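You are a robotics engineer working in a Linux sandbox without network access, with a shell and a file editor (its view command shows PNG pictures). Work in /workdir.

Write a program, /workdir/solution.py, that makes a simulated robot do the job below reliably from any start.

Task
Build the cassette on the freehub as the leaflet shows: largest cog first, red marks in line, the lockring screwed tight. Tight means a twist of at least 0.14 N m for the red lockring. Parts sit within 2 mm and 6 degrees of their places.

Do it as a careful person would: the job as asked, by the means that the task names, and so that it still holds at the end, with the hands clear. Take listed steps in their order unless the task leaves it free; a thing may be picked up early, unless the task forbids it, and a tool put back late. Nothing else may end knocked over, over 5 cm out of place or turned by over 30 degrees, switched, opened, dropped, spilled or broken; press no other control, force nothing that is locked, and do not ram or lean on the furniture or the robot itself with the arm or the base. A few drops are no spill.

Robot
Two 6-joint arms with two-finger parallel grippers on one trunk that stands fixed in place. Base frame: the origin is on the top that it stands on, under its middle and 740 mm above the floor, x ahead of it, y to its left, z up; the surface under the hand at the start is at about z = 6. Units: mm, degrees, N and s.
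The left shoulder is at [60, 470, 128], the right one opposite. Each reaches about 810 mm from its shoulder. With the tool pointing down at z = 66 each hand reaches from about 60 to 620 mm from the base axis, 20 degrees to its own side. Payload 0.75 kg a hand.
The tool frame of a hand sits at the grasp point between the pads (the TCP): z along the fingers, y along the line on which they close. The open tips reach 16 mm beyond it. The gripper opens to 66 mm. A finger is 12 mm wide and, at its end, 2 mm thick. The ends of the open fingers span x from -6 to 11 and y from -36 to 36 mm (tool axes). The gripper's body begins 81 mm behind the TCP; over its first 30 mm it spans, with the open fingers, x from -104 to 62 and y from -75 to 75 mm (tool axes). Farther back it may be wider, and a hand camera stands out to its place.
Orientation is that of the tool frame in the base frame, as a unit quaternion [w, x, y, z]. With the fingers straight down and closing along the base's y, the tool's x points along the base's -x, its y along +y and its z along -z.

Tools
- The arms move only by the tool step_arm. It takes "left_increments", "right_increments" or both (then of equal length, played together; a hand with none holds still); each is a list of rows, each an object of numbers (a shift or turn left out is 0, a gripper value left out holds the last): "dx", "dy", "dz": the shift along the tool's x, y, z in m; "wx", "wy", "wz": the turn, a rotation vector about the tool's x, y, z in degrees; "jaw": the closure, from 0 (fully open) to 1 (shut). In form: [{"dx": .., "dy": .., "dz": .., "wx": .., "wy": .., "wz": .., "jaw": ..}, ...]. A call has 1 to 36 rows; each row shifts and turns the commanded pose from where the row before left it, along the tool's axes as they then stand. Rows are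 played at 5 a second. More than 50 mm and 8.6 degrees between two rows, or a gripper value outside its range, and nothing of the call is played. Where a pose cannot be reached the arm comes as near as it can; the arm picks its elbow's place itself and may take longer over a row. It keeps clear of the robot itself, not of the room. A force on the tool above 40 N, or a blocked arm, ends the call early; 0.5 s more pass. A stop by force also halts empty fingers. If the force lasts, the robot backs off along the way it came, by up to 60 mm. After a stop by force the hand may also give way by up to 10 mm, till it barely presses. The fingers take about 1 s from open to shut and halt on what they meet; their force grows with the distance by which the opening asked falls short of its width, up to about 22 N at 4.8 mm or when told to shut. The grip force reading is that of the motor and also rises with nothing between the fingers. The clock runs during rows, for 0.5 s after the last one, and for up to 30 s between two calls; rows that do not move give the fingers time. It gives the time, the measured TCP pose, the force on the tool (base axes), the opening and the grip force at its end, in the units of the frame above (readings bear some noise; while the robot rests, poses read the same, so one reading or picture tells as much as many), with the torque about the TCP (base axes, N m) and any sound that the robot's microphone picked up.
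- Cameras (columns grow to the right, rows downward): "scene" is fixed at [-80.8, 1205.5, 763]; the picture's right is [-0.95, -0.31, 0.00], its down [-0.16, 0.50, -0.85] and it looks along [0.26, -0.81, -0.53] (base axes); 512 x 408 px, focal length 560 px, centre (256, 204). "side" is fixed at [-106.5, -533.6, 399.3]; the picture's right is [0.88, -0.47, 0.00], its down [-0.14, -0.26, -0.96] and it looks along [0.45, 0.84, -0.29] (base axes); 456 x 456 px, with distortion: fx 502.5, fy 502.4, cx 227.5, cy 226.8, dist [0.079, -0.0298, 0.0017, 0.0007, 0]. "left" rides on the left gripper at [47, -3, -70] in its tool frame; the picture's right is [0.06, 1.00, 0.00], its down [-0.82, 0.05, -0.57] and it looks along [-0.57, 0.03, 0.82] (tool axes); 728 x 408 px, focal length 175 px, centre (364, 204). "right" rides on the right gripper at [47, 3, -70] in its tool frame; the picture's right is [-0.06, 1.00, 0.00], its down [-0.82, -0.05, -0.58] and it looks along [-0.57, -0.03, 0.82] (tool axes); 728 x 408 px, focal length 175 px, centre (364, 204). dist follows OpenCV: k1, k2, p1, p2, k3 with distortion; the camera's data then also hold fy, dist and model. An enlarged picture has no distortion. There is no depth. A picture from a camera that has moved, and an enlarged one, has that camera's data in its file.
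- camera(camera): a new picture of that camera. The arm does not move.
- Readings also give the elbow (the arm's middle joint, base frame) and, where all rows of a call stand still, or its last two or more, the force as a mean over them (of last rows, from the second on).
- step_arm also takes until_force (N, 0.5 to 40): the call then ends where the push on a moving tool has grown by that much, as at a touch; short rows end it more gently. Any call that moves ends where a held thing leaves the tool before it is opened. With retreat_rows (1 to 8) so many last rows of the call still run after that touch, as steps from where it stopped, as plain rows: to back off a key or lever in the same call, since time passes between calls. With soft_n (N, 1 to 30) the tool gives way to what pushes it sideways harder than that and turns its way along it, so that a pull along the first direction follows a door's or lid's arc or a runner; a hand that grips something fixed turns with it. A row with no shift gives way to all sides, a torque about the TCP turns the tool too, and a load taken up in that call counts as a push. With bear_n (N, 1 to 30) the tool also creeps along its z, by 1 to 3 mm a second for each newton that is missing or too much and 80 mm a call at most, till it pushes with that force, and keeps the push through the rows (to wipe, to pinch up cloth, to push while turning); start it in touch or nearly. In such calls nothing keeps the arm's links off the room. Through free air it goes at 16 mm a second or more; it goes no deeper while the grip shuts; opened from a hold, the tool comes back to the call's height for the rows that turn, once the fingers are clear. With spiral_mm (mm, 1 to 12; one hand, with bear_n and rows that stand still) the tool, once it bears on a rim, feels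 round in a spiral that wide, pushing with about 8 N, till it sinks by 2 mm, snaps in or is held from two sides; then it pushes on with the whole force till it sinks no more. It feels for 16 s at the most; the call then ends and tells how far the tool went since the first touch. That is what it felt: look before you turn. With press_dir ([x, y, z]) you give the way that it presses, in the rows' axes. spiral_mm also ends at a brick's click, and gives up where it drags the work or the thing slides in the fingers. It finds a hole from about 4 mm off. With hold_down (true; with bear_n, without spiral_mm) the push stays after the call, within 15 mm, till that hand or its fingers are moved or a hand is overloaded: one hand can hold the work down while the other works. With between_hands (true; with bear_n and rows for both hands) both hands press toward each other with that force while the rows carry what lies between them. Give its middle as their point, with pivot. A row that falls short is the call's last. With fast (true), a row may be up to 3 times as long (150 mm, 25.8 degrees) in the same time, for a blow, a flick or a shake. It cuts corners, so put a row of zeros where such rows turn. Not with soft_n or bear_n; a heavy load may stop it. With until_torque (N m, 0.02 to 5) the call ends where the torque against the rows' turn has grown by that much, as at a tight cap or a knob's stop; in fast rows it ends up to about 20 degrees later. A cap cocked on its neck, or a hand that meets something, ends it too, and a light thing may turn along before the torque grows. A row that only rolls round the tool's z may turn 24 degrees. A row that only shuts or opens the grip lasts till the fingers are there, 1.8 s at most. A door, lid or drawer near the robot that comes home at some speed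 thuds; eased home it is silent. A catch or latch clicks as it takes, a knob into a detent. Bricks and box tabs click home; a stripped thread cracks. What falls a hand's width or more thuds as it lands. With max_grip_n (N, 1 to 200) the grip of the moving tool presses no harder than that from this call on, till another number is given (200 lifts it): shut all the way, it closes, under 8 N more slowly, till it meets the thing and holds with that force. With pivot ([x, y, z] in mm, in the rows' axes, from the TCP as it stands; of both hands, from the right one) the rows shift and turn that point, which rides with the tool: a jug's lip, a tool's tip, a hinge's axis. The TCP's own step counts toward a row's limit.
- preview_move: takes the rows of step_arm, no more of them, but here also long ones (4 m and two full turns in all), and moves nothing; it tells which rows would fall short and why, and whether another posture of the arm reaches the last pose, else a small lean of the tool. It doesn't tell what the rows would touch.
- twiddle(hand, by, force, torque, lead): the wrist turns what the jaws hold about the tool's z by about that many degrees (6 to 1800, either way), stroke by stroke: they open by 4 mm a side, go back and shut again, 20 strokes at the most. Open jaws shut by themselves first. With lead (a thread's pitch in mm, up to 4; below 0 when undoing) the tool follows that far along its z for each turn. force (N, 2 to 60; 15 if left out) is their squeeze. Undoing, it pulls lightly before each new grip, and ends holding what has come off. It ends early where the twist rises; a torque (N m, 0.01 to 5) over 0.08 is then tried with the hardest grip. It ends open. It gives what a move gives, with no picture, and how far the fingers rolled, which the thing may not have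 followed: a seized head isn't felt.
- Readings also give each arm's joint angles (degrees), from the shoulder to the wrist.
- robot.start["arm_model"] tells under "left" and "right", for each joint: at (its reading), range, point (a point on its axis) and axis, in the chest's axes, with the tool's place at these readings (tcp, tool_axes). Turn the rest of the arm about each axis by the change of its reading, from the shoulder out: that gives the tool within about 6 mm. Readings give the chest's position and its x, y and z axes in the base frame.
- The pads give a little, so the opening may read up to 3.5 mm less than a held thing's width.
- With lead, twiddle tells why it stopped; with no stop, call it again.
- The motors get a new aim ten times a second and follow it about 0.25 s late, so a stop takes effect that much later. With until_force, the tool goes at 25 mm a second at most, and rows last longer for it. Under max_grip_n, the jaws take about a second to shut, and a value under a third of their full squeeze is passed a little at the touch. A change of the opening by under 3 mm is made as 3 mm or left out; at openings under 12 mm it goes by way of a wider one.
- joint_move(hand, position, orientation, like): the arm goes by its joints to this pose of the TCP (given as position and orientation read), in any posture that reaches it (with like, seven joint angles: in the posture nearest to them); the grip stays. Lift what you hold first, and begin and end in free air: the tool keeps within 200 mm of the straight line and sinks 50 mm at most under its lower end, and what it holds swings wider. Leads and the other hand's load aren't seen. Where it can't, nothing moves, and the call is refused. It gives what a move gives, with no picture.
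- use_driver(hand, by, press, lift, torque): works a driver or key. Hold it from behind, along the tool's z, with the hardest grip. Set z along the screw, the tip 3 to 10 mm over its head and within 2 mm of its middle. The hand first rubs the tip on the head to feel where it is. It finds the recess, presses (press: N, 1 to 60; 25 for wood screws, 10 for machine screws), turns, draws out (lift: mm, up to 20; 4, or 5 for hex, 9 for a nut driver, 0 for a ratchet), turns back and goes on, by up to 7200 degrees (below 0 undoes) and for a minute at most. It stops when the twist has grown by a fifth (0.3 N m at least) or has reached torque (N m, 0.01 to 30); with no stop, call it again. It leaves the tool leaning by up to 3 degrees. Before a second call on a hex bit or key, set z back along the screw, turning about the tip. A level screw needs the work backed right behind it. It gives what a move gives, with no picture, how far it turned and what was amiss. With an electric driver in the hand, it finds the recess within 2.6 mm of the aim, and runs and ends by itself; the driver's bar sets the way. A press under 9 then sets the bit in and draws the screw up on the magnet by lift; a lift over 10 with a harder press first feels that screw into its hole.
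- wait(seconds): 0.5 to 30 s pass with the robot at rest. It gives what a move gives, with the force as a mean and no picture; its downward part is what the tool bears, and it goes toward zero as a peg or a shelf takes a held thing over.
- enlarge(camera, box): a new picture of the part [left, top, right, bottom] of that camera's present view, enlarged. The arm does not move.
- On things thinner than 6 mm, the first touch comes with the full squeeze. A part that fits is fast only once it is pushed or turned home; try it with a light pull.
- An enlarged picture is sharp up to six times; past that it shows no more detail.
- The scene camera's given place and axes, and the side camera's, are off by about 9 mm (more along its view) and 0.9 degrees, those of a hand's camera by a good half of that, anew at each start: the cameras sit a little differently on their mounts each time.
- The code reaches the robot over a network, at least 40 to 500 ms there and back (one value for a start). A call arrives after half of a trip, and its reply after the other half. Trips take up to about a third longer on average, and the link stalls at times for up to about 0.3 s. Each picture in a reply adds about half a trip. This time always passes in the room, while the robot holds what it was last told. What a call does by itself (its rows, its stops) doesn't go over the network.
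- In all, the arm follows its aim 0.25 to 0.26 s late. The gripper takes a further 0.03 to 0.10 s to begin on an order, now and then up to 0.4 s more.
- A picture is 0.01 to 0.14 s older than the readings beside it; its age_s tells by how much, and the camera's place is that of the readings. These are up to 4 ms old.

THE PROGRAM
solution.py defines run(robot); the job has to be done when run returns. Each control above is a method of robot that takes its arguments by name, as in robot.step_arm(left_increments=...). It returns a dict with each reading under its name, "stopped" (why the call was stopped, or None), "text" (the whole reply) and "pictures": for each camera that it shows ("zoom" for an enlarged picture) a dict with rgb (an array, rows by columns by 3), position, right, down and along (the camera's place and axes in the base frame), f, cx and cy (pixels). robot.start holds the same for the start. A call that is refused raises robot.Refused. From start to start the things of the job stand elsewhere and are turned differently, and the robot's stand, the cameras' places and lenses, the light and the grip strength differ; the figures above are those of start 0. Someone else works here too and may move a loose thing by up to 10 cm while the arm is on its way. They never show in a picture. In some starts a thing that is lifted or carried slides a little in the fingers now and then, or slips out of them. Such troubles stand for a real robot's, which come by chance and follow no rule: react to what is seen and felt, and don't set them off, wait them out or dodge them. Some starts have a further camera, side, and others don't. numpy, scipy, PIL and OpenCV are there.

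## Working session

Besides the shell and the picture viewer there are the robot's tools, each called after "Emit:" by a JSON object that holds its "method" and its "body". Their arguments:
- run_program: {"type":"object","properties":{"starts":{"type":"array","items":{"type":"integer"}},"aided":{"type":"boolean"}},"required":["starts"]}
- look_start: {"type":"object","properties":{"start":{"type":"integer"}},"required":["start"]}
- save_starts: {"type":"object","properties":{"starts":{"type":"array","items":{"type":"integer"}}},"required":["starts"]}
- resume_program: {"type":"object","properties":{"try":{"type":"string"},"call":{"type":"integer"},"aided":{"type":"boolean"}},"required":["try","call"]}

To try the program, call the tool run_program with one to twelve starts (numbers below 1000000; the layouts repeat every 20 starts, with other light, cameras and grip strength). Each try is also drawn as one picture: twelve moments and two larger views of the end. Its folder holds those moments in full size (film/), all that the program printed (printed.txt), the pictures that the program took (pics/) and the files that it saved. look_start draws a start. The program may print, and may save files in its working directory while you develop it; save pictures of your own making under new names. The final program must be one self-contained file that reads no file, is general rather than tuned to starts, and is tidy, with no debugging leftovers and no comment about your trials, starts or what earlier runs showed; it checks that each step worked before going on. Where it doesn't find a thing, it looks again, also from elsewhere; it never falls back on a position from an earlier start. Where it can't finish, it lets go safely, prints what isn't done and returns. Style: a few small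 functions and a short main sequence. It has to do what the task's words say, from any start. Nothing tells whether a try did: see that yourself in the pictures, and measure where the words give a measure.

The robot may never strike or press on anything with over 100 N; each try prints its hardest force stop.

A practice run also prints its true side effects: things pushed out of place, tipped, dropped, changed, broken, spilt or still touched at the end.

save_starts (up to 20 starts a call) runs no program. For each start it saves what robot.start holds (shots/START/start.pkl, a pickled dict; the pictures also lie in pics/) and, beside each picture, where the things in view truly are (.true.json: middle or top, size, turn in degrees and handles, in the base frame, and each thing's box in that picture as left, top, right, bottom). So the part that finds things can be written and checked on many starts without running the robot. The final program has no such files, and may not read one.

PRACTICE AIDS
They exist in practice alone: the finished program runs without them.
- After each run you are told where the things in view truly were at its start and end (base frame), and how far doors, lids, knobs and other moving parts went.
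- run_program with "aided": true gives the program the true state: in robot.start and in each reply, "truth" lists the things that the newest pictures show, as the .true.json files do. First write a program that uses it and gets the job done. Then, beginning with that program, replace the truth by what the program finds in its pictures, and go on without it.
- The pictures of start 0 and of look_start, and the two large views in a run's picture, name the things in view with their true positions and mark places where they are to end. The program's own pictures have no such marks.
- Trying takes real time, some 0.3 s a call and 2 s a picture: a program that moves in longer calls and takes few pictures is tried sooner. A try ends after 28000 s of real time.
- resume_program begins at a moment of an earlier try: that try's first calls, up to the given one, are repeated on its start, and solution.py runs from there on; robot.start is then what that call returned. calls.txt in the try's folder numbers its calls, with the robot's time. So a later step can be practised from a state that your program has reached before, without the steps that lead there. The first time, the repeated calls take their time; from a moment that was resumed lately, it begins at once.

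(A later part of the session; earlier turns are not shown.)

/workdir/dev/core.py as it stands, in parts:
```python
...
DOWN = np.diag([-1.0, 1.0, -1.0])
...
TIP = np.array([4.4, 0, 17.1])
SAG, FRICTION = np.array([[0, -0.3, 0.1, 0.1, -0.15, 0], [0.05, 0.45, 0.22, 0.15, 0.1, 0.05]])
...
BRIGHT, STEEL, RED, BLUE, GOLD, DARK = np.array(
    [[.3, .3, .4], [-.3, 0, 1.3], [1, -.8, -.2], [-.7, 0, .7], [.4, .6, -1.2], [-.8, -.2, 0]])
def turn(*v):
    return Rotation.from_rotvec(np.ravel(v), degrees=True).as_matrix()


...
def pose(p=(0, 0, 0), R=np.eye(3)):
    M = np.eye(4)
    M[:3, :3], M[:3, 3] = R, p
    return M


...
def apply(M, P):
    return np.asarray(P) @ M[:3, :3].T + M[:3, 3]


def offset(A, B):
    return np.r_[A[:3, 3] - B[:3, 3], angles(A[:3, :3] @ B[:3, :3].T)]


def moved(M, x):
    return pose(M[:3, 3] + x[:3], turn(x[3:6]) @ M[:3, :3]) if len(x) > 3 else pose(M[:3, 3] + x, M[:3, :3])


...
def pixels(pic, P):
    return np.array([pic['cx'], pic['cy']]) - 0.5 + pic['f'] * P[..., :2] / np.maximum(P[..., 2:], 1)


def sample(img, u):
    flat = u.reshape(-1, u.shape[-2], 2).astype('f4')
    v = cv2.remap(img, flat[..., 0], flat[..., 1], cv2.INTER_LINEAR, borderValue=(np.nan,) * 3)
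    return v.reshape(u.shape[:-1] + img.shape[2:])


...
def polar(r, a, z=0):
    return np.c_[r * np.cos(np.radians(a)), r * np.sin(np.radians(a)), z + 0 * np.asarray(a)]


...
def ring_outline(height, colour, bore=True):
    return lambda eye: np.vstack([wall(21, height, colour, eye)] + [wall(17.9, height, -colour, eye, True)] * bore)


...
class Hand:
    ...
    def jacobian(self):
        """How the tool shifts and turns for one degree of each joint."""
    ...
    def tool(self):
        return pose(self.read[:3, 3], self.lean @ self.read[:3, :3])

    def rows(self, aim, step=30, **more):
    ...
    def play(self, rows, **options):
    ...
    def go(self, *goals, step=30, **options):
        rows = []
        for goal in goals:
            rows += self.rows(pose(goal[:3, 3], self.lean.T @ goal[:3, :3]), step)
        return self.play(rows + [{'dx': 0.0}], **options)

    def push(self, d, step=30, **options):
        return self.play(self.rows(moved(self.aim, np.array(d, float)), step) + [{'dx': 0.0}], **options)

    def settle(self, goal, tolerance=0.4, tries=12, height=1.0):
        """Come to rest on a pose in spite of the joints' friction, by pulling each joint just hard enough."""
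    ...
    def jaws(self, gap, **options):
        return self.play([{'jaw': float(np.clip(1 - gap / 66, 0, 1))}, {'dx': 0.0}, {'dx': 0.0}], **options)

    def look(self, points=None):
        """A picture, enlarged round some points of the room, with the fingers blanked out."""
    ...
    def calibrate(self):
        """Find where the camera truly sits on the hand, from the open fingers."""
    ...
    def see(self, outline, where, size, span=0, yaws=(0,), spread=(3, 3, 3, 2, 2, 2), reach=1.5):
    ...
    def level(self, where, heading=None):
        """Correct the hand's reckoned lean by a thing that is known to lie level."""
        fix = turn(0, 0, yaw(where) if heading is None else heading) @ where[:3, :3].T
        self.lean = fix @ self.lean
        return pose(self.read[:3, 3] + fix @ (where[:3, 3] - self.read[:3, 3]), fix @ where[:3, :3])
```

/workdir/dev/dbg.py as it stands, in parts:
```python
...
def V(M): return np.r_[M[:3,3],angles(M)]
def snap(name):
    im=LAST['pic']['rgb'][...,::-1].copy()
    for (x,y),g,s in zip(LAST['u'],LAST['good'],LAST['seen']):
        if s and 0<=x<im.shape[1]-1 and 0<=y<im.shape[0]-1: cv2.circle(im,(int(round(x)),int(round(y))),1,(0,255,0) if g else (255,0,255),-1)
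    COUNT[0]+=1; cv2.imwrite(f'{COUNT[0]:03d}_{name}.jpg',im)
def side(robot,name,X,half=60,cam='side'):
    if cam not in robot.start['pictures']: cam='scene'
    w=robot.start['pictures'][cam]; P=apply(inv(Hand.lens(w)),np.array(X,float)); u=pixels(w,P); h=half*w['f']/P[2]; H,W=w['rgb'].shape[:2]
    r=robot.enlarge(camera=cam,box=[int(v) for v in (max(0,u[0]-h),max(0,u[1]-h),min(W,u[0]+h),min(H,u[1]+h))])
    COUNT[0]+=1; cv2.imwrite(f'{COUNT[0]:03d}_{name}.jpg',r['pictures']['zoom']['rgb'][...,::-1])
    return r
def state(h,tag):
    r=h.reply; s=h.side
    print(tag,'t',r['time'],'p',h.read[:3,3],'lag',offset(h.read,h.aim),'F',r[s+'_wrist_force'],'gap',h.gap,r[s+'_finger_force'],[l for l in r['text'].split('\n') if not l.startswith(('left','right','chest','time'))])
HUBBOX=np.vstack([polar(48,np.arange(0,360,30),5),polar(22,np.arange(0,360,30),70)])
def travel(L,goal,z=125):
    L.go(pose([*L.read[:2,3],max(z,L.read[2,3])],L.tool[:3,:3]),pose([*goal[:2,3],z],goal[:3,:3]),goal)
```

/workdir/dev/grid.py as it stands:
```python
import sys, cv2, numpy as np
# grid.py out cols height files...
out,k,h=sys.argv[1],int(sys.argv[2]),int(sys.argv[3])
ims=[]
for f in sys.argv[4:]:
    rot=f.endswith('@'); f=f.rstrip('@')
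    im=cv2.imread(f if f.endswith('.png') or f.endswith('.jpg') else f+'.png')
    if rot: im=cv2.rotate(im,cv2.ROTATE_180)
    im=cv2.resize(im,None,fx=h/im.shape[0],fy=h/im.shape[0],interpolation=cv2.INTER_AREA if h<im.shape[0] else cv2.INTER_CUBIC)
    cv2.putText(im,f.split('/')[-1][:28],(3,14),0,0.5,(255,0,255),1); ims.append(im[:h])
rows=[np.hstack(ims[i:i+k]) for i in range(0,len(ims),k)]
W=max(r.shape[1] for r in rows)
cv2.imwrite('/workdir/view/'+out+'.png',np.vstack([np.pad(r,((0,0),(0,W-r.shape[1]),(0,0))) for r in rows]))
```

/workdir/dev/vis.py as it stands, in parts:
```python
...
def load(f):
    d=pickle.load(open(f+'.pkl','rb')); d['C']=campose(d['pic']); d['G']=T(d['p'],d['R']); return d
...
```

```bash
cd /workdir && cat >> dev/dbg.py <<'E'
KEPT=[]
def keep(h,tag,**kw):
    KEPT.append(dict(tag=tag,pic={k:v for k,v in h.pic.items()},tool=h.tool,camera=h.camera,gap=h.gap,read=h.read,**kw)); pickle.dump(KEPT,open('kept.pkl','wb'))
def redblob(h,z=10,near=None):
    pic=h.look(); r=pic['rgb'].astype(float); m=(r[...,0]>2.5*r[...,1])&(r[...,0]>50)
    n,lab,st,cen=cv2.connectedComponentsWithStats(m.astype('u1')); C=h.tool@h.camera; out=[]
    for i in range(1,n):
        d=C[:3,:3]@np.r_[(cen[i]-[pic['cx'],pic['cy']])/pic['f'],1]; P=C[:3,3]+d*(z-C[2,3])/d[2]
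        if st[i,4]>30: out.append((norm(P[:2]-near),P,st[i,4]))
    return min(out,key=lambda t:t[0])[1]
E
cat > dev/e11.py <<'E'
def run(robot):
    L=Hand(robot,'left')
    print('cal',L.calibrate()); print(type(robot.start.get('truth')),str(robot.start.get('truth'))[:200])
    def inh(W): return V(inv(L.tool@pose(TIP,DOWN))@W)
    travel(L,pose([325,215,130],DOWN))
    hub,q=L.see(hub_outline,pose([310,215,0]),HUBBOX,span=18,reach=4,spread=(5,5,5,3,3,4))
    hub=L.level(hub,0)
    hub,q=L.see(hub_outline,hub,HUBBOX); print('hub',V(hub),q); lean=L.lean.copy(); keep(L,'hub',hub=hub)
    for d in ([5,0,105],[5,0,92],[5,25,92],[5,-25,92]):
        L.go(hub@pose(d,DOWN)); h2,q=L.see(hub_outline,hub,HUBBOX); print('hub',V(h2),q); keep(L,'hub',hub=h2)
    L.go(hub@pose([5,0,130],DOWN))
    P=redblob(L,near=[370,170]); print(P)
    for d,yw in (([30,0,110],0),([10,0,100],0),([40,-20,55],0),([5,-10,55],0),([20,-10,100],-60)):
        L.go(pose(P+d,turn(0,0,yw)@DOWN)); L.pic=L.look(P+polar(35,np.arange(0,360,30))); keep(L,'lock',P=P); cv2.imwrite(f'lock{len(KEPT)}.jpg',L.pic['rgb'][...,::-1])
    r=side(robot,'s',P,35); print(r.keys(),r.get('truth')); r=side(robot,'s',P,35,'scene')
    print(robot.wait(seconds=.5).get('truth'))
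    k=0
    for c,h,col,err in [([295,30],1.85,GOLD,[0,0]),([295,100],2.56,DARK,[.6,0]),([225,100],2.56,DARK,[0,1.]),([365,100],2.56,DARK,[-1.4,0]),([225,30],2.56,DARK,[0,-2.])]:
        W=pose([*c,20+h]); out=ring_outline(h,col); R=21
        travel(L,W@pose([0,0,30],DOWN)@pose(-TIP)); L.jaws(54)
        W,q=L.see(out,W,R,span=12,spread=(3,3,5,2,2,.1)); snap('ring'); keep(L,'ring',W=W); print('ring',V(W),q)
        W=pose(W[:3,3])
        L.settle(W@pose([0,0,5],DOWN)@pose(-TIP),1,4)
        W,q=L.see(out,W,R,span=3,spread=(3,3,3,2,2,.1)); snap('ring'); keep(L,'ring',W=W); print('ring',V(W),q);W=pose(W[:3,3])
        L.settle(W@pose([0,0,-4],DOWN)@pose(-TIP),.7,6)
        L.jaws(0); state(L,'shut')
        W,q=L.see(out,W,R,span=3,spread=(3,3,3,2,2,.1)); print('held',inh(W),round(q,2)); H=inv(L.tool)@W
        L.push([0,0,25],step=4); state(L,'up')
        W,q=L.see(out,L.tool@H,R,span=3,spread=(3,3,3,3,3,.1)); print('lifted',inh(W),round(q,2)); H=inv(L.tool)@W; snap('ring')
        def over(up): return hub@pose([*err,72+h+up])@inv(H)
        travel(L,over(20))
        L.settle(over(8),.6,4); L.settle(over(2),.3,14,.7)
        W,q=L.see(out,L.tool@H,R+3,spread=(3,3,3,3,3,.1)); print('over',V(inv(hub)@W),round(q,2)); snap('over'); keep(L,'over',W=W,hub=hub)
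        L.jaws(L.gap+10); L.push([0,0,20]); 
        L.see(hub_outline,hub,HUBBOX); snap('dropped'); keep(L,'dropped',hub=hub)
        side(robot,'s',[310,215,55],40); L.jaws(66)
E
cat dev/core.py dev/dbg.py dev/e11.py > solution.py
```

```text
(no output)
```

Emit:
{"method": "run_program", "body": {"starts": [19], "aided": true}}

```text
start 19: the program ran to its end; ended at 199 s after 210 calls; force stops 1, the hardest at 60 N; side effects: none; picture: runs/013_start19/film.png
truly, at the start (base frame, mm): gold base shim middle [295.0, 30.0, 21.0], turned -90.0 degrees; nineteen-tooth cog middle [245.0, 355.0, 21.0], turned -98.0 degrees; black cog spacer middle [225.0, 100.0, 21.0], turned -90.0 degrees; eighteen-tooth cog middle [455.0, 145.0, 21.0], turned -91.0 degrees; black cog spacer middle [225.0, 30.0, 21.0], turned -90.0 degrees; seventeen-tooth cog middle [350.0, 465.0, 21.0], turned -84.0 degrees; black cog spacer middle [225.0, -40.0, 21.0], turned -90.0 degrees; sixteen-tooth cog middle [455.0, 355.0, 21.0], turned -94.0 degrees; black cog spacer middle [295.0, 100.0, 21.0], turned -90.0 degrees; fifteen-tooth cog middle [455.0, 45.0, 21.0], turned -87.0 degrees; black cog spacer middle [295.0, -40.0, 21.0], turned -90.0 degrees; fourteen-tooth cog middle [455.0, 465.0, 21.0], turned -97.0 degrees; black cog spacer middle [365.0, 100.0, 21.0], turned -90.0 degrees; thirteen-tooth cog middle [245.0, 465.0, 21.0], turned -90.0 degrees; black cog spacer middle [365.0, 30.0, 21.0], turned -90.0 degrees; twelve-tooth cog middle [350.0, 355.0, 21.0], turned -83.0 degrees
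truly, at the end (base frame, mm): gold base shim middle [295.0, 30.0, 21.0], turned -90.0 degrees; nineteen-tooth cog middle [245.0, 355.0, 21.0], turned -98.0 degrees; black cog spacer middle [310.0, 216.0, 68.0], turned -93.0 degrees; eighteen-tooth cog middle [455.0, 145.0, 21.0], turned -91.0 degrees; black cog spacer middle [310.0, 212.0, 76.0], turned -90.0 degrees; seventeen-tooth cog middle [350.0, 465.0, 21.0], turned -84.0 degrees; black cog spacer middle [225.0, -40.0, 21.0], turned -90.0 degrees; sixteen-tooth cog middle [455.0, 355.0, 21.0], turned -94.0 degrees; black cog spacer middle [310.0, 215.0, 35.0], turned -96.0 degrees; fifteen-tooth cog middle [455.0, 45.0, 21.0], turned -87.0 degrees; black cog spacer middle [295.0, -40.0, 21.0], turned -90.0 degrees; fourteen-tooth cog middle [455.0, 465.0, 21.0], turned -97.0 degrees; black cog spacer middle [309.0, 218.0, 71.0], turned -93.0 degrees; thirteen-tooth cog middle [245.0, 465.0, 21.0], turned -90.0 degrees; black cog spacer middle [365.0, 30.0, 21.0], turned -90.0 degrees; twelve-tooth cog middle [350.0, 355.0, 21.0], turned -83.0 degrees
 the force on the tool passed its limit at 60 N (the readings are from after the stop); the commanded pose is now the measured one
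over [ 0.38  0.11 74.85  0.04  0.03  0.39] 0.11
ring [297.13 102.98  20.24  -0.19   0.47   0.  ] 0.7847222222222222
ring [296.66 102.78  21.09  -0.02   0.14   0.  ] 0.7430555555555556
shut t 75.2 p [301.7 101.4  33.3] lag [ 2.15 -0.25 -5.17  0.6  -0.24  0.42] F [3.9, -5.4, -0.5] gap 40.0 32.5 ['stops so far: 1, the hardest at 60 N']
held [-0.82  0.09  4.73 -0.11  0.26  0.14] 0.59
up t 77.4 p [299.8 103.7  54.6] lag [ 0.25  2.05 -8.87  1.05  0.23  0.53] F [2.1, -3.8, -6.7] gap 40.0 33.1 ['stops so far: 1, the hardest at 60 N']
lifted [-0.8   0.07  4.78  0.11  0.06  0.19] 0.96
over [ 0.71 -0.3  75.85 -0.02  0.88  0.43] 0.73
ring [227.69 103.01  20.49  -0.17   0.41   0.  ] 0.7986111111111112
ring [227.15 103.26  21.08  -0.15   0.13  -0.  ] 0.7569444444444444
shut t 115.7 p [234.6 102.4  34.3] lag [ 1.6   0.89 -5.75  0.66 -0.39  0.2 ] F [0.3, -0.4, -0.1] gap 40.0 32.7 ['stops so far: 1, the hardest at 60 N']
held [-2.99  0.07  4.31 -0.08  0.67  0.54] 0.65
up t 117.9 p [234.3 103.4  55.9] lag [ 1.3   1.89 -9.15  1.46 -0.15  0.32] F [1.1, -1.0, -6.8] gap 40.0 32.8 ['stops so far: 1, the hardest at 60 N']
lifted [-3.01  0.06  4.45  0.    0.68  0.53] 0.96
over [ 0.57  1.25 76.86 -0.05  0.72  0.08] 0.69
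ring [366.79 102.65  19.98  -0.26   0.63  -0.  ] 0.8125
ring [366.61 102.46  20.81   0.08   0.12   0.  ] 0.7777777777777778
shut t 151.0 p [371.5 103.   33.5] lag [ 0.6   0.43  2.67 -0.07 -0.3   0.54] F [-5.0, 5.5, 1.6] gap 40.0 33.3 ['stops so far: 1, the hardest at 60 N']
held [ 0.3   0.48  3.81 -1.64  0.87 -0.15] 0.57
up t 153.3 p [369.1 104.3  43.6] lag [ -1.8    1.73 -12.23   0.95   0.63   0.31] F [0.8, -1.7, -7.9] gap 40.0 33.1 ['stops so far: 1, the hardest at 60 N']
lifted [-0.3   0.13  4.32 -0.34 -0.01 -0.22] 0.75
over [-1.05 -0.24 76.02 -0.04  0.3   0.25] 0.55
ring [228.08  33.01  20.94  -0.18   0.43   0.  ] 0.8055555555555556
ring [227.59  33.    21.75  -0.15  -0.04   0.  ] 0.8125
shut t 180.1 p [231.8  33.1  34.7] lag [ 3.22 -0.39 -3.11  0.64 -0.49  0.53] F [1.3, -3.2, -0.5] gap 40.0 32.7 ['stops so far: 1, the hardest at 60 N']
held [-0.25  0.08  4.05 -0.31 -0.18 -0.18] 0.66
up t 182.4 p [230.1  35.9  51.5] lag [  1.52   2.41 -11.31   1.55   0.1    0.52] F [0.2, -0.9, -8.1] gap 40.0 33.0 ['stops so far: 1, the hardest at 60 N']
lifted [-0.2   0.07  4.17 -0.23 -0.2  -0.2 ] 0.83
over [ 0.72 -2.34 76.44  0.54  1.1   0.03] 0.63
```

```bash
cd /workdir && cut -c1-900 runs/013_start19/printed.txt | head -24; python dev/grid.py a 4 280 runs/013_start19/lock*.jpg runs/013_start19/00[1-8]*.jpg; python dev/grid.py b 5 230 runs/013_start19/009*.jpg runs/013_start19/0[1-3]*.jpg
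```

```text
cal 0.9195402298850575
<class 'list'> [{'name': 'gold base shim', 'centre': [295.0, 30.0, 21.0], 'size': [41.0, 42.0, 2.0], 'yaw': -90.0, 'tilt': 0, 'foot_top_z': [20.0, 22.0]}, {'name': 'nineteen-tooth cog', 'centre': [245.0, 355.0, 21.0
hub [310.94 217.73  -0.82  -0.02  -0.02   0.07] 0.8557692307692307
hub [310.84 217.78  -0.78  -0.03   0.01  -0.08] 0.9326923076923077
hub [310.61 217.79  -0.51  -0.02  -0.01  -0.05] 0.9375
hub [310.55 217.49  -0.73   0.03   0.01  -0.17] 0.9191919191919192
hub [311.   217.86  -0.37  -0.04  -0.01   0.15] 0.8916256157635468
[353.84 180.18  10.  ]
dict_keys(['stopped', 'text', '10.14 times; it has an f, cx and cy of its own', 'truth', 'pictures']) [{'name': 'gold base shim', 'centre': [295.0, 30.0, 21.0], 'size': [41.0, 42.0, 2.0], 'yaw': -90.0, 'tilt': 0, 'foot_top_z': [20.0, 22.0]}, {'name': 'nineteen-tooth cog', 'centre': [245.0, 355.0, 21.0], 'size': [79.0, 80.0, 2.0], 'yaw': -98.0, 'tilt': 0, 'foot_top_z': [20.0, 22.0]}, {'name': 'black cog spacer', 'centre': [225.0, 100.0, 21.0], 'size': [41.0, 42.0, 3.0], 'yaw': -90.0, 'tilt': 0, 'foot_top_z': [20.0, 23.0]}, {'name': 'eighteen-tooth cog', 'centre': [455.0, 145.0, 21.0], 'size': [75.0, 76.0, 2.0], 'yaw': -91.0, 'tilt': 0, 'foot_top_z': [20.0, 22.0]}, {'name': 'black cog spacer', 'centre': [225.0, 30.0, 21.0], 'size': [41.0, 42.0, 3.0], 'yaw': -90.0, 'tilt': 0, 'foot_top_z': [20.0, 23.0]}, {'name': 'seventeen-tooth cog', 'centre': [350.0, 465.0, 21.0], 'size': [71.0, 72.0, 2.
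[{'name': 'gold base shim', 'centre': [295.0, 30.0, 21.0], 'size': [41.0, 42.0, 2.0], 'yaw': -90.0, 'tilt': 0, 'foot_top_z': [20.0, 22.0]}, {'name': 'nineteen-tooth cog', 'centre': [245.0, 355.0, 21.0], 'size': [79.0, 80.0, 2.0], 'yaw': -98.0, 'tilt': 0, 'foot_top_z': [20.0, 22.0]}, {'name': 'black cog spacer', 'centre': [225.0, 100.0, 21.0], 'size': [41.0, 42.0, 3.0], 'yaw': -90.0, 'tilt': 0, 'foot_top_z': [20.0, 23.0]}, {'name': 'eighteen-tooth cog', 'centre': [455.0, 145.0, 21.0], 'size': [75.0, 76.0, 2.0], 'yaw': -91.0, 'tilt': 0, 'foot_top_z': [20.0, 22.0]}, {'name': 'black cog spacer', 'centre': [225.0, 30.0, 21.0], 'size': [41.0, 42.0, 3.0], 'yaw': -90.0, 'tilt': 0, 'foot_top_z': [20.0, 23.0]}, {'name': 'seventeen-tooth cog', 'centre': [350.0, 465.0, 21.0], 'size': [71.0, 72.0, 2.0], 'yaw': -84.0, 'tilt': 0, 'foot_top_z': [20.0, 22.0]}, {'name': 'black cog spacer', 'centre': [225.
ring [298.02  32.49  19.52  -0.36  -0.55  -0.  ] 0.7916666666666666
ring [297.25  32.7   20.21  -0.19  -0.44  -0.  ] 0.6388888888888888
shut t 33.2 p [304.2  29.2  51.6] lag [ 5.65 14.97 58.75  0.1  -0.05 -6.03] F [2.7, -5.7, 3.3] gap 0.0 25.3 []
held [ -3.55   4.09 -14.     1.98   0.82   1.89] 0.65
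up t 35.5 p [302.9  32.3  60.7] lag [ 4.35 18.07 42.85  1.66  0.73 -6.14] F [0.8, -1.4, -6.9] gap 0.0 26.0 []
lifted [ -2.2    0.35 -18.57   3.65   1.93   1.86] 0.32
STOP stopped in row 4 (left hand): the force on the tool passed its limit at 60 N (the readings are from after the stop); the commanded pose is now the measured one
over [ 0.38  0.11 74.85  0.04  0.03  0.39] 0.11
ring [297.13 102.98  20.24  -0.19   0.47   0.  ] 0.7847222222222222
ring [296.66 102.78  21.09  -0.02   0.14   0.  ] 0.7430555555555556
shut t 75.2 p [301.7 101.4  33.3] lag [ 2.15 -0.25 -5.17  0.6  -0.24  0.42] F [3.9, -5.4, -0.5] gap 40.0 32.5 ['stops so far: 1, the hardest at 60 N']
held [-0.82  0.09  4.73 -0.11  0.26  0.14] 0.59
up t 77.4 p [299.8 103.7  54.6] lag [ 0.25  2.05 -8.87  1.05  0.23  0.53] F [2.1, -3.8, -6.7] gap 40.0 33.1 ['stops so far: 1, the hardest at 60 N']
lifted [-0.8   0.07  4.78  0.11  0.06  0.19] 0.96
```

View /workdir/view/a.png

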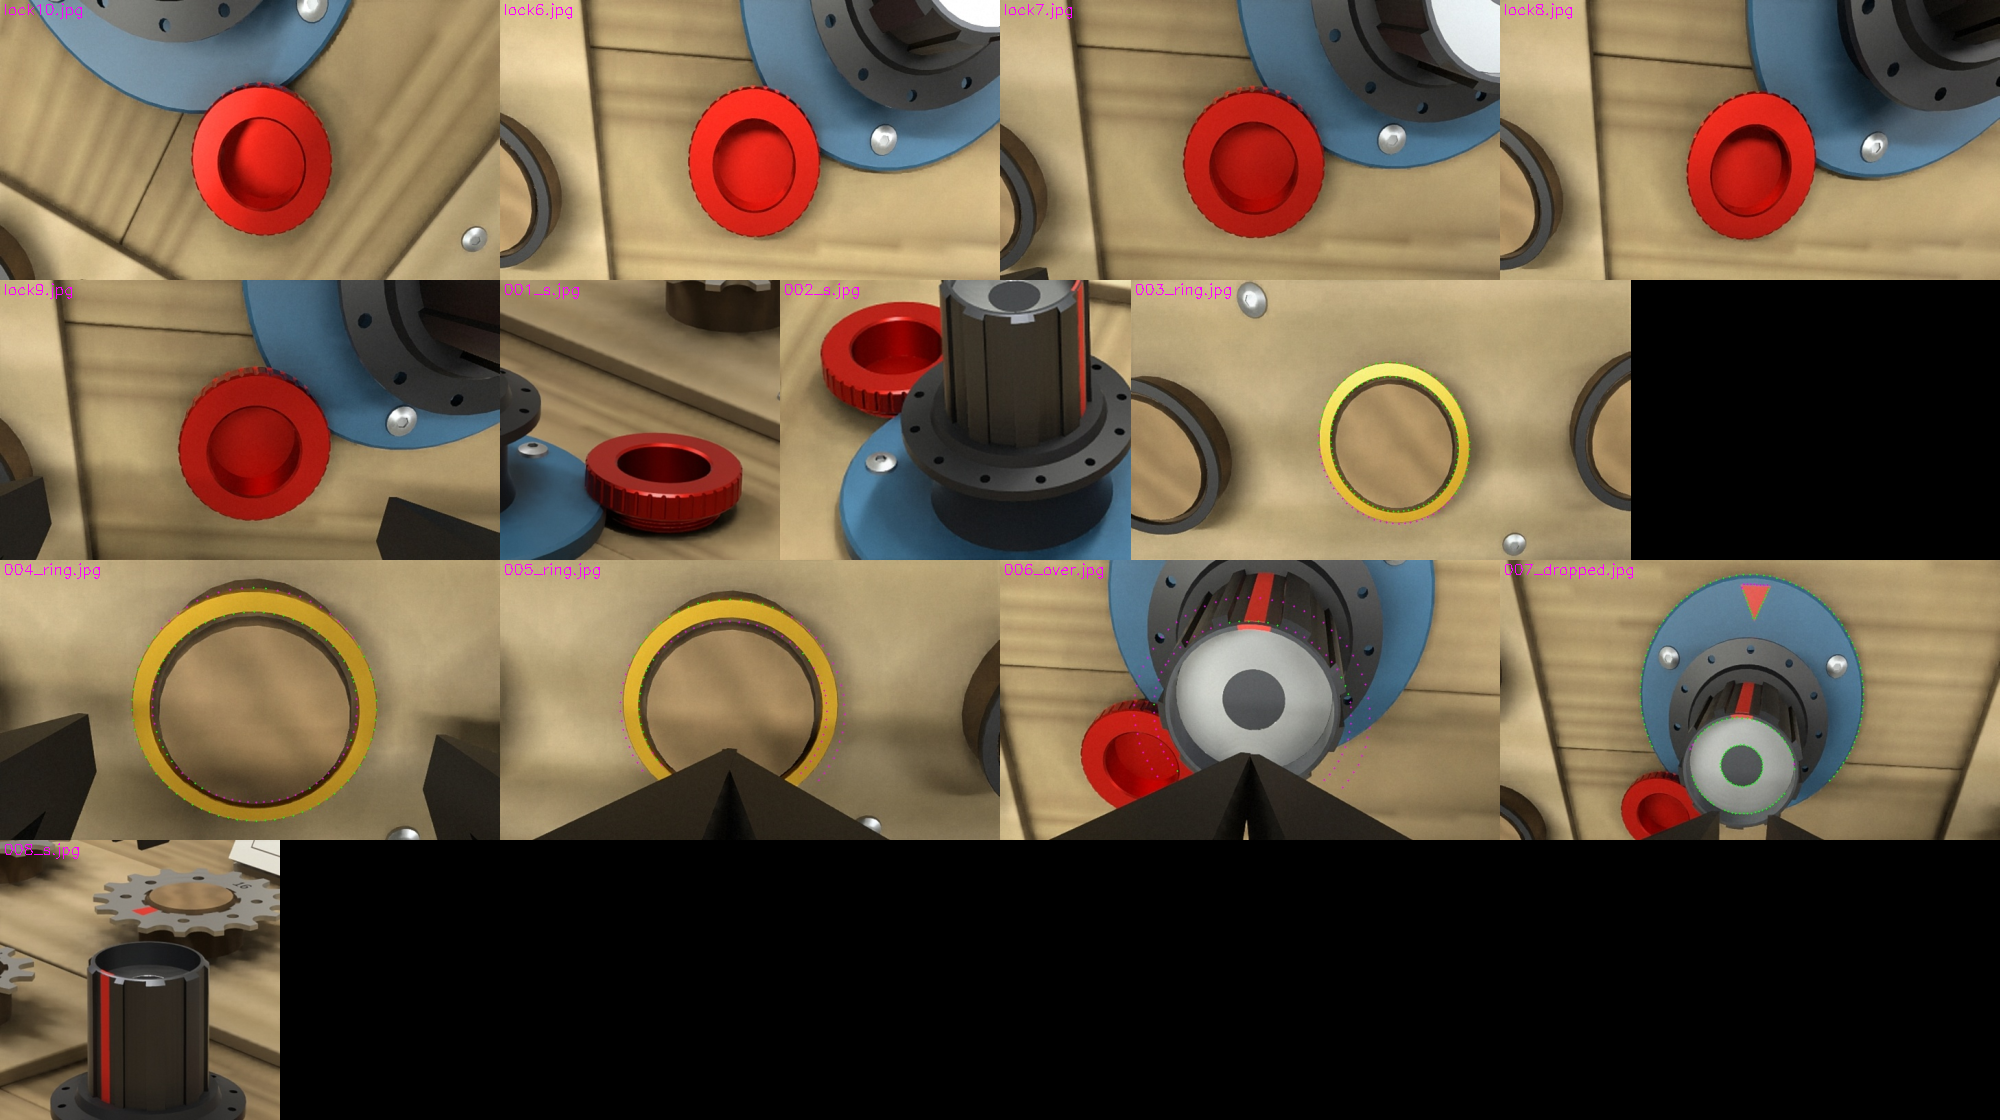

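View /workdir/view/b.png

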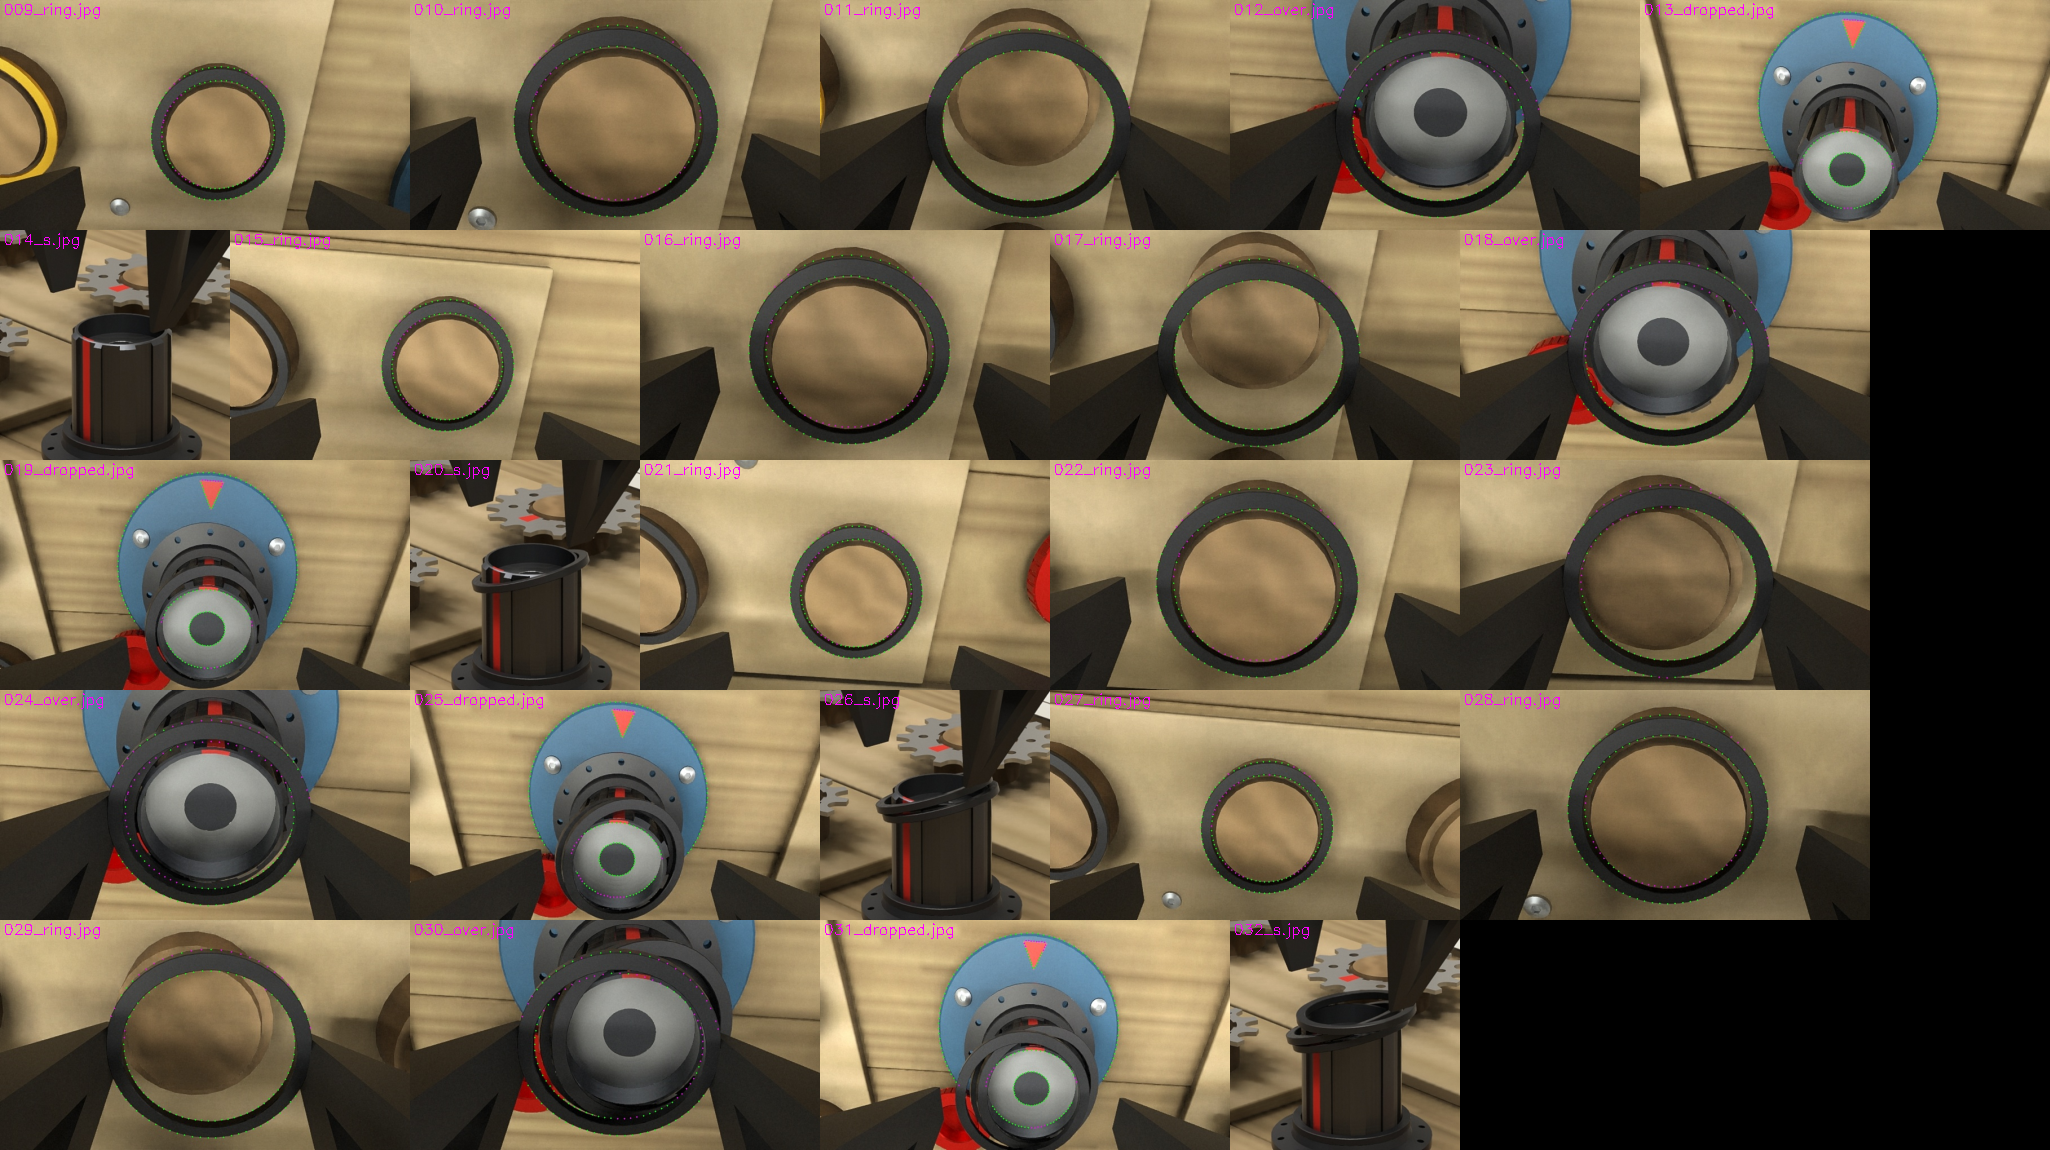

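```bash
cd /workdir
cat > dev/e12.py <<'E'
def run(robot):
    L=Hand(robot,'left'); Rr=Hand(robot,'right')
    print(Rr.read[:3,3])
    def txt(r): return [l for l in r['text'].split('\n') if not l.startswith(('left','right','chest','time'))]
    L.go(pose([310,150,130],DOWN))
    r=L.go(pose([295,30,130],DOWN)); print(txt(r),r['stopped'],offset(L.read,L.aim))
    r=L.push([0,0,0]); print(txt(r),offset(L.read,L.aim))
    r=L.push([0,100,0]); print(txt(r),offset(L.read,L.aim))
    Rr.go(pose([300,-330,260],DOWN))
    r=L.push([0,0,0]); print(txt(r),offset(L.read,L.aim))
    L.aim=L.read.copy()
    r=L.go(pose([420,-100,130],DOWN)); print(txt(r),r['stopped'],offset(L.read,L.aim))
    r=L.push([0,0,0]); print(txt(r),offset(L.read,L.aim))
    r=L.push([-100,200,0]); print(txt(r),offset(L.read,L.aim))
    L.aim=L.read.copy()
    L.go(pose([310,215,110],DOWN)); L.settle(pose([310,215,110],DOWN)); J=L.jacobian(); print(J); rng=np.random.default_rng(1)
    def relax():
        L.play(L.rows(moved(L.read,J@SAG))+[{'dx':0.}])
    for j in (0,1,2,3,4):
        res=[]; tot=0
        relax()
        for k in range(36):
            a=L.aim.copy(); p=L.read[:3,3].copy()
            u=rng.uniform(.1,[.5,1.1,.8,.7,.7][j])*(-np.sign(tot) if abs(tot)>.3 else rng.choice([-1,1]))
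            L.play(L.rows(moved(a,J[:,j]*u))+[{'dx':0.}])
            d=L.read[:3,3]-p; q=d@J[:3,j]/(J[:3,j]@J[:3,j])
            L.play(L.rows(moved(a,J[:,j]*q))+[{'dx':0.}])
            d2=L.read[:3,3]-p; tot+=q
            res.append((u,q,norm(d-J[:3,j]*q),norm(d2-d)))
        print('joint',j); print(np.array(sorted(res)).T)
E
cat dev/core.py dev/dbg.py dev/e12.py > solution.py
```

```text
(no output)
```

Emit:
{"method": "run_program", "body": {"starts": [19]}}

```text
start 19: the program ran to its end; ended at 383 s after 387 calls; force stops 0; side effects: none; picture: runs/014_start19/film.png
truly, at the start (base frame, mm): gold base shim middle [295.0, 30.0, 21.0], turned -90.0 degrees; nineteen-tooth cog middle [245.0, 355.0, 21.0], turned -98.0 degrees; black cog spacer middle [225.0, 100.0, 21.0], turned -90.0 degrees; eighteen-tooth cog middle [455.0, 145.0, 21.0], turned -91.0 degrees; black cog spacer middle [225.0, 30.0, 21.0], turned -90.0 degrees; seventeen-tooth cog middle [350.0, 465.0, 21.0], turned -84.0 degrees; black cog spacer middle [225.0, -40.0, 21.0], turned -90.0 degrees; sixteen-tooth cog middle [455.0, 355.0, 21.0], turned -94.0 degrees; black cog spacer middle [295.0, 100.0, 21.0], turned -90.0 degrees; fifteen-tooth cog middle [455.0, 45.0, 21.0], turned -87.0 degrees; black cog spacer middle [295.0, -40.0, 21.0], turned -90.0 degrees; fourteen-tooth cog middle [455.0, 465.0, 21.0], turned -97.0 degrees; black cog spacer middle [365.0, 100.0, 21.0], turned -90.0 degrees; thirteen-tooth cog middle [245.0, 465.0, 21.0], turned -90.0 degrees; black cog spacer middle [365.0, 30.0, 21.0], turned -90.0 degrees; twelve-tooth cog middle [350.0, 355.0, 21.0], turned -83.0 degrees
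truly, at the end (base frame, mm): gold base shim middle [295.0, 30.0, 21.0], turned -90.0 degrees; nineteen-tooth cog middle [245.0, 355.0, 21.0], turned -98.0 degrees; black cog spacer middle [225.0, 100.0, 21.0], turned -90.0 degrees; eighteen-tooth cog middle [455.0, 145.0, 21.0], turned -91.0 degrees; black cog spacer middle [225.0, 30.0, 21.0], turned -90.0 degrees; seventeen-tooth cog middle [350.0, 465.0, 21.0], turned -84.0 degrees; black cog spacer middle [225.0, -40.0, 21.0], turned -90.0 degrees; sixteen-tooth cog middle [455.0, 355.0, 21.0], turned -94.0 degrees; black cog spacer middle [295.0, 100.0, 21.0], turned -90.0 degrees; fifteen-tooth cog middle [455.0, 45.0, 21.0], turned -87.0 degrees; black cog spacer middle [295.0, -40.0, 21.0], turned -90.0 degrees; fourteen-tooth cog middle [455.0, 465.0, 21.0], turned -97.0 degrees; black cog spacer middle [365.0, 100.0, 21.0], turned -90.0 degrees; thirteen-tooth cog middle [245.0, 465.0, 21.0], turned -90.0 degrees; black cog spacer middle [365.0, 30.0, 21.0], turned -90.0 degrees; twelve-tooth cog middle [350.0, 355.0, 21.0], turned -83.0 degrees
0.41  0.48  0.54  0.56
   0.57  0.59  0.68  0.71]
 [-0.42 -0.12 -0.14 -0.52 -0.31 -0.07 -0.02 -0.27 -0.06  0.01  0.07 -0.03  0.01  0.01 -0.    0.03  0.01 -0.01  0.02  0.01 -0.07 -0.01 -0.05 -0.01  0.13  0.    0.02 -0.01  0.38  0.29  0.06  0.06
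   0.24  0.21  0.49  0.43]
 [ 0.44  0.72  0.08  0.59  0.36  0.11  0.58  0.95  0.17  0.33  0.43  0.15  0.17  0.09  0.14  0.36  0.08  0.29  0.26  0.22  0.78  0.08  0.15  0.08  0.56  0.    0.08  0.08  0.65  0.4   0.21  0.28
   0.17  0.23  0.46  0.82]
 [ 0.22  0.14  0.3   0.41  0.86  0.88  0.32  0.17  0.1   1.01  0.71  0.3   0.1   0.1   0.1   0.17  0.54  0.1   0.14  0.24  0.24  0.    0.54  0.1   0.    0.44  0.1   0.17  0.17  0.1   0.3   0.33
   0.14  0.24  0.67  0.1 ]]
joint 3
[[-0.68 -0.68 -0.68 -0.66 -0.65 -0.61 -0.6  -0.56 -0.46 -0.42 -0.4  -0.4  -0.39 -0.33 -0.29 -0.28 -0.23 -0.19 -0.15  0.17  0.18  0.21  0.22  0.32  0.33  0.34  0.34  0.41  0.48  0.51  0.52  0.55
   0.56  0.57  0.57  0.69]
 [-0.35 -0.37 -0.53 -0.79 -0.39 -0.35 -0.24 -0.29 -0.24 -0.15 -0.64 -0.29 -0.26 -0.35  0.   -0.02 -0.02 -0.02  0.    0.    0.    0.    0.    0.    0.24 -0.02  0.29  0.09  0.4   0.64  0.33  0.13
   0.59  0.62  0.64  0.46]
 [ 0.47  0.13  0.08  0.37  0.12  0.17  0.13  0.11  0.4   0.07  0.19  0.4   0.48  0.14  0.    0.12  0.12  0.07  0.    0.1   0.    0.1   0.    0.    0.21  0.12  0.63  0.    0.4   0.18  0.24  0.01
   0.19  0.45  0.58  0.39]
 [ 0.1   0.14  0.1   0.    0.1   0.32  0.    0.1   0.14  0.1   0.1   0.1   0.14  0.1   0.    0.24  0.    0.1   0.1   0.1   0.14  0.1   0.    0.    0.17  0.1   0.1   0.    0.    0.1   0.1   0.28
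   0.17  0.    0.17  0.  ]]
joint 4
[[-0.7  -0.68 -0.64 -0.57 -0.54 -0.5  -0.46 -0.46 -0.44 -0.41 -0.39 -0.37 -0.21 -0.19 -0.18 -0.11  0.11  0.12  0.15  0.2   0.25  0.26  0.27  0.32  0.33  0.37  0.42  0.42  0.47  0.48  0.55  0.57
   0.61  0.62  0.67  0.68]
 [-0.18 -0.49 -0.2  -0.55 -0.39 -0.04 -0.2  -0.53 -0.47 -0.63  0.   -0.14 -0.14 -0.02  0.02  0.02  0.04  0.02 -0.02 -0.    0.39  0.02  0.1   0.02  0.22  0.    0.1   0.02  0.1   0.39  0.35  0.47
   0.28  0.37  0.51  0.49]
 [ 0.24  0.58  0.33  0.38  0.57  0.    0.52  0.3   0.22  0.25  0.1   0.64  0.58  0.12  0.07  0.07  0.    0.12  0.12  0.1   0.4   0.07  0.12  0.07  0.36  0.1   0.07  0.07  0.21  0.5   0.64  0.51
   0.61  0.59  0.29  0.58]
 [ 0.37  0.3   0.    0.    0.    0.36  0.57  0.    0.42  0.    0.    0.    0.57  0.1   0.    0.1   0.3   0.1   0.1   0.14  0.1   0.1   0.14  0.17  0.41  0.    0.14  0.    0.36  0.14  0.1   0.57
   0.17  0.14  0.64  0.1 ]]
```

```bash
cd /workdir && cut -c1-700 runs/014_start19/printed.txt | head -34
```

```text
[349.2 -52.  238.8]
[] None [-0.2   7.3   0.4   0.34 -0.23 -0.11]
[] [-0.    6.9   0.6   0.23 -0.34 -0.11]
[] [ 0.9   5.4  -5.5   0.92  0.23  0.34]
[] [ 0.7   5.7  -5.3   0.92  0.23  0.34]
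[] None [-48.1   91.4    8.2   -0.57  -0.8   -0.34]
[] [-47.8   90.9    9.4   -0.92  -1.03  -0.46]
[] [-49.    90.3   -0.7    0.23  -0.34  -0.23]
[[-4.47 -0.23 -3.84 -2.29 -2.45 -0.  ]
 [-4.32  0.24  3.92 -2.27  2.48  0.  ]
 [-0.   -6.22 -4.83  0.04  0.   -0.  ]
 [ 0.    0.71  0.71 -0.65  0.71  0.01]
 [ 0.    0.7   0.7   0.66  0.7   0.01]
 [-1.    0.    0.    0.38 -0.01  1.  ]]
joint 0
[[-0.48 -0.47 -0.44 -0.42 -0.39 -0.36 -0.35 -0.31 -0.29 -0.28 -0.27 -0.21 -0.16 -0.15  0.11  0.15  0.16  0.16  0.18  0.2   0.21  0.23  0.26  0.26  0.28  0.3   0.3   0.3   0.31  0.34  0.4   0.4
   0.41  0.43  0.44  0.48]
 [-0.33 -0.3  -0.27 -0.4  -0.15 -0.17 -0.16  0.   -0.   -0.16 -0.17  0.    0.    0.   -0.01  0.    0.    0.    0.03  0.01  0.07  0.01  0.01 -0.01  0.12  0.08  0.19  0.08  0.17  0.06  0.23  0.09
   0.18  0.21  0.23  0.25]
 [ 0.56  0.11  0.32  0.26  0.05  0.13  0.02  0.    0.33  0.16  0.31  0.    0.    0.    0.12  0.14  0.1   0.    0.12  0.12  0.01  0.12  0.21  0.12  0.8   0.13  0.19  0.36  0.22  0.06  0.1   0.1
   0.33  0.99  0.15  0.23]
 [ 0.14  0.14  0.    0.22  0.1   0.14  0.    0.    0.1   0.    0.22  0.71  0.    0.    0.1   0.1   0.1   0.1   0.2   0.1   0.1   0.2   0.3   0.14  0.    0.22  0.    0.22  0.1   0.    0.1   0.1
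   0.14  0.3   0.28  0.14]]
joint 1
[[-0.92  0.11  0.12  0.16  0.18  0.25  0.29  0.29  0.31  0.32  0.35  0.37  0.38  0.52  0.57  0.58  0.69  0.74  0.75  0.76  0.77  0.82  0.87  0.89  0.9   0.91  0.93  0.93  0.94  0.96  0.96  0.98
   0.99  0.99  1.02  1.06]
 [-0.74 -0.03 -0.02 -0.02 -0.02 -0.02 -0.02 -0.02 -0.02 -0.02 -0.02 -0.01 -0.02 -0.   -0.02 -0.    0.01  0.   -0.02 -0.02 -0.02  0.01  0.    0.    0.    0.13  0.03 -0.01 -0.    0.01 -0.01 -0.02
  -0.    0.08  0.01  0.09]
 [ 0.32  0.01  0.01  0.1   0.1   0.01  0.01  0.63  0.01  0.01  0.49  0.43  0.49  0.42  0.01  0.5   0.5   0.42  0.77  0.1   0.22  0.9   0.57  0.71  0.5   0.57  0.53  0.9   0.61  0.99  0.32  0.7
   0.51  0.58  1.09  0.93]
 [ 0.14  0.14  0.    0.    0.1   0.1   0.17  0.14  0.77  0.28  0.45  0.46  0.    0.57  0.52  0.57  0.22  0.24  0.75  1.12  0.22  0.22  0.5   0.37  0.81  0.22  0.32  0.59  0.73  0.2   0.79  0.59
   0.41  0.14  0.54  0.24]]
joint 2
[[-0.8  -0.69 -0.61 -0.61 -0.58 -0.54 -0.51 -0.5  -0.39 -0.36 -0.36 -0.32 -0.32 -0.32 -0.3  -0.27 -0.24 -0.22 -0.19 -0.18 -0.17 -0.15 -0.1   0.23  0.28  0.28  0.34  0.4   0.41  0.48  0.54  0.56
```

```bash
cd /workdir
cat > dev/m2.py <<'E'
import pickle,sys
exec(open('/workdir/dev/core.py').read()); exec(open('/workdir/dev/dbg.py').read())
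K=pickle.load(open('/workdir/runs/013_start19/kept.pkl','rb'))
hub=K[0]['hub']; print(V(hub))
L=[k for k in K if k['tag']=='lock']
# red silhouette contours, far side => top edge
pts=[]
for k in L:
    pic=k['pic']; r=cv2.GaussianBlur(pic['rgb'].astype('f4'),(0,0),.7); m=((r[...,0]-r[...,1])/(r[...,0]+r[...,1]+10)>.42).astype('u1')
    c=max(cv2.findContours(m,0,1)[0],key=len)[:,0].astype(float); C=k['tool']@k['camera']
    d=np.c_[(c+.5-[pic['cx'],pic['cy']])/pic['f'],np.ones(len(c))]@C[:3,:3].T; pts.append((C[:3,3],d))
def res(x):
    out=[]
    for e,d in pts:
        r=[norm((e+d*((z-e[2])/d[:,2])[:,None])[:,:2]-x[:2],axis=1) for z in np.linspace(x[2],x[2]-x[4],8)]
        out.append(np.min(r,0)-x[3])
    return np.concatenate(out)
s=least_squares(res,[354,180,12,20,8],loss='soft_l1',f_scale=.2); print(s.x,np.std(res(s.x)),'hub z',hub[2,3])
ims=[]
for k in L:
    C=k['tool']@k['camera']; g=np.arange(-25,25,.1); G=np.stack([*np.meshgrid(s.x[0]-g,s.x[1]-g,indexing='ij'),np.full((500,500),s.x[2])],-1)
    im=sample(k['pic']['rgb'].astype('f4'),pixels(k['pic'],apply(inv(C),G))); ims.append(im)
    a=np.arange(0,360,3.); R=np.arange(9,23,.1); P=np.stack([polar(r,a) for r in R])+s.x[:3]; v=sample(k['pic']['rgb'].astype('f4'),pixels(k['pic'],apply(inv(C),P)))
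    gr=abs(np.diff(v,axis=0)).sum(-1); print('inner',np.median(R[gr[:60].argmax(0)]),'outer',np.median(R[80+gr[80:].argmax(0)]))
cv2.imwrite('/workdir/view/a.png',np.hstack(ims[:4])[...,::-1])
E
python dev/m2.py; python - <<'E'
import re
t=open('/workdir/runs/013_start19/printed.txt').read()
print(set(re.findall(r"'name': '([^']*)'",t)))
E
```

```text
[310.94 217.73  -0.82  -0.02  -0.02   0.07]
[355.46 180.38  10.84  18.97   0.06] 0.3202116803351226 hub z -0.8154007800147554
inner 11.99999999999999 outer 18.899999999999963
inner 12.099999999999989 outer 18.999999999999964
inner 12.199999999999989 outer 18.999999999999964
inner 11.84999999999999 outer 19.29999999999996
inner 11.79999999999999 outer 18.999999999999964
{'gold base shim', 'nineteen-tooth cog', 'eighteen-tooth cog', 'sixteen-tooth cog', 'fourteen-tooth cog', 'thirteen-tooth cog', 'seventeen-tooth cog', 'twelve-tooth cog', 'black cog spacer', 'fifteen-tooth cog'}[ WARN:0@1.114] global loadsave.cpp:1063 imwrite_ Unsupported depth image for selected encoder is fallbacked to CV_8U.
```

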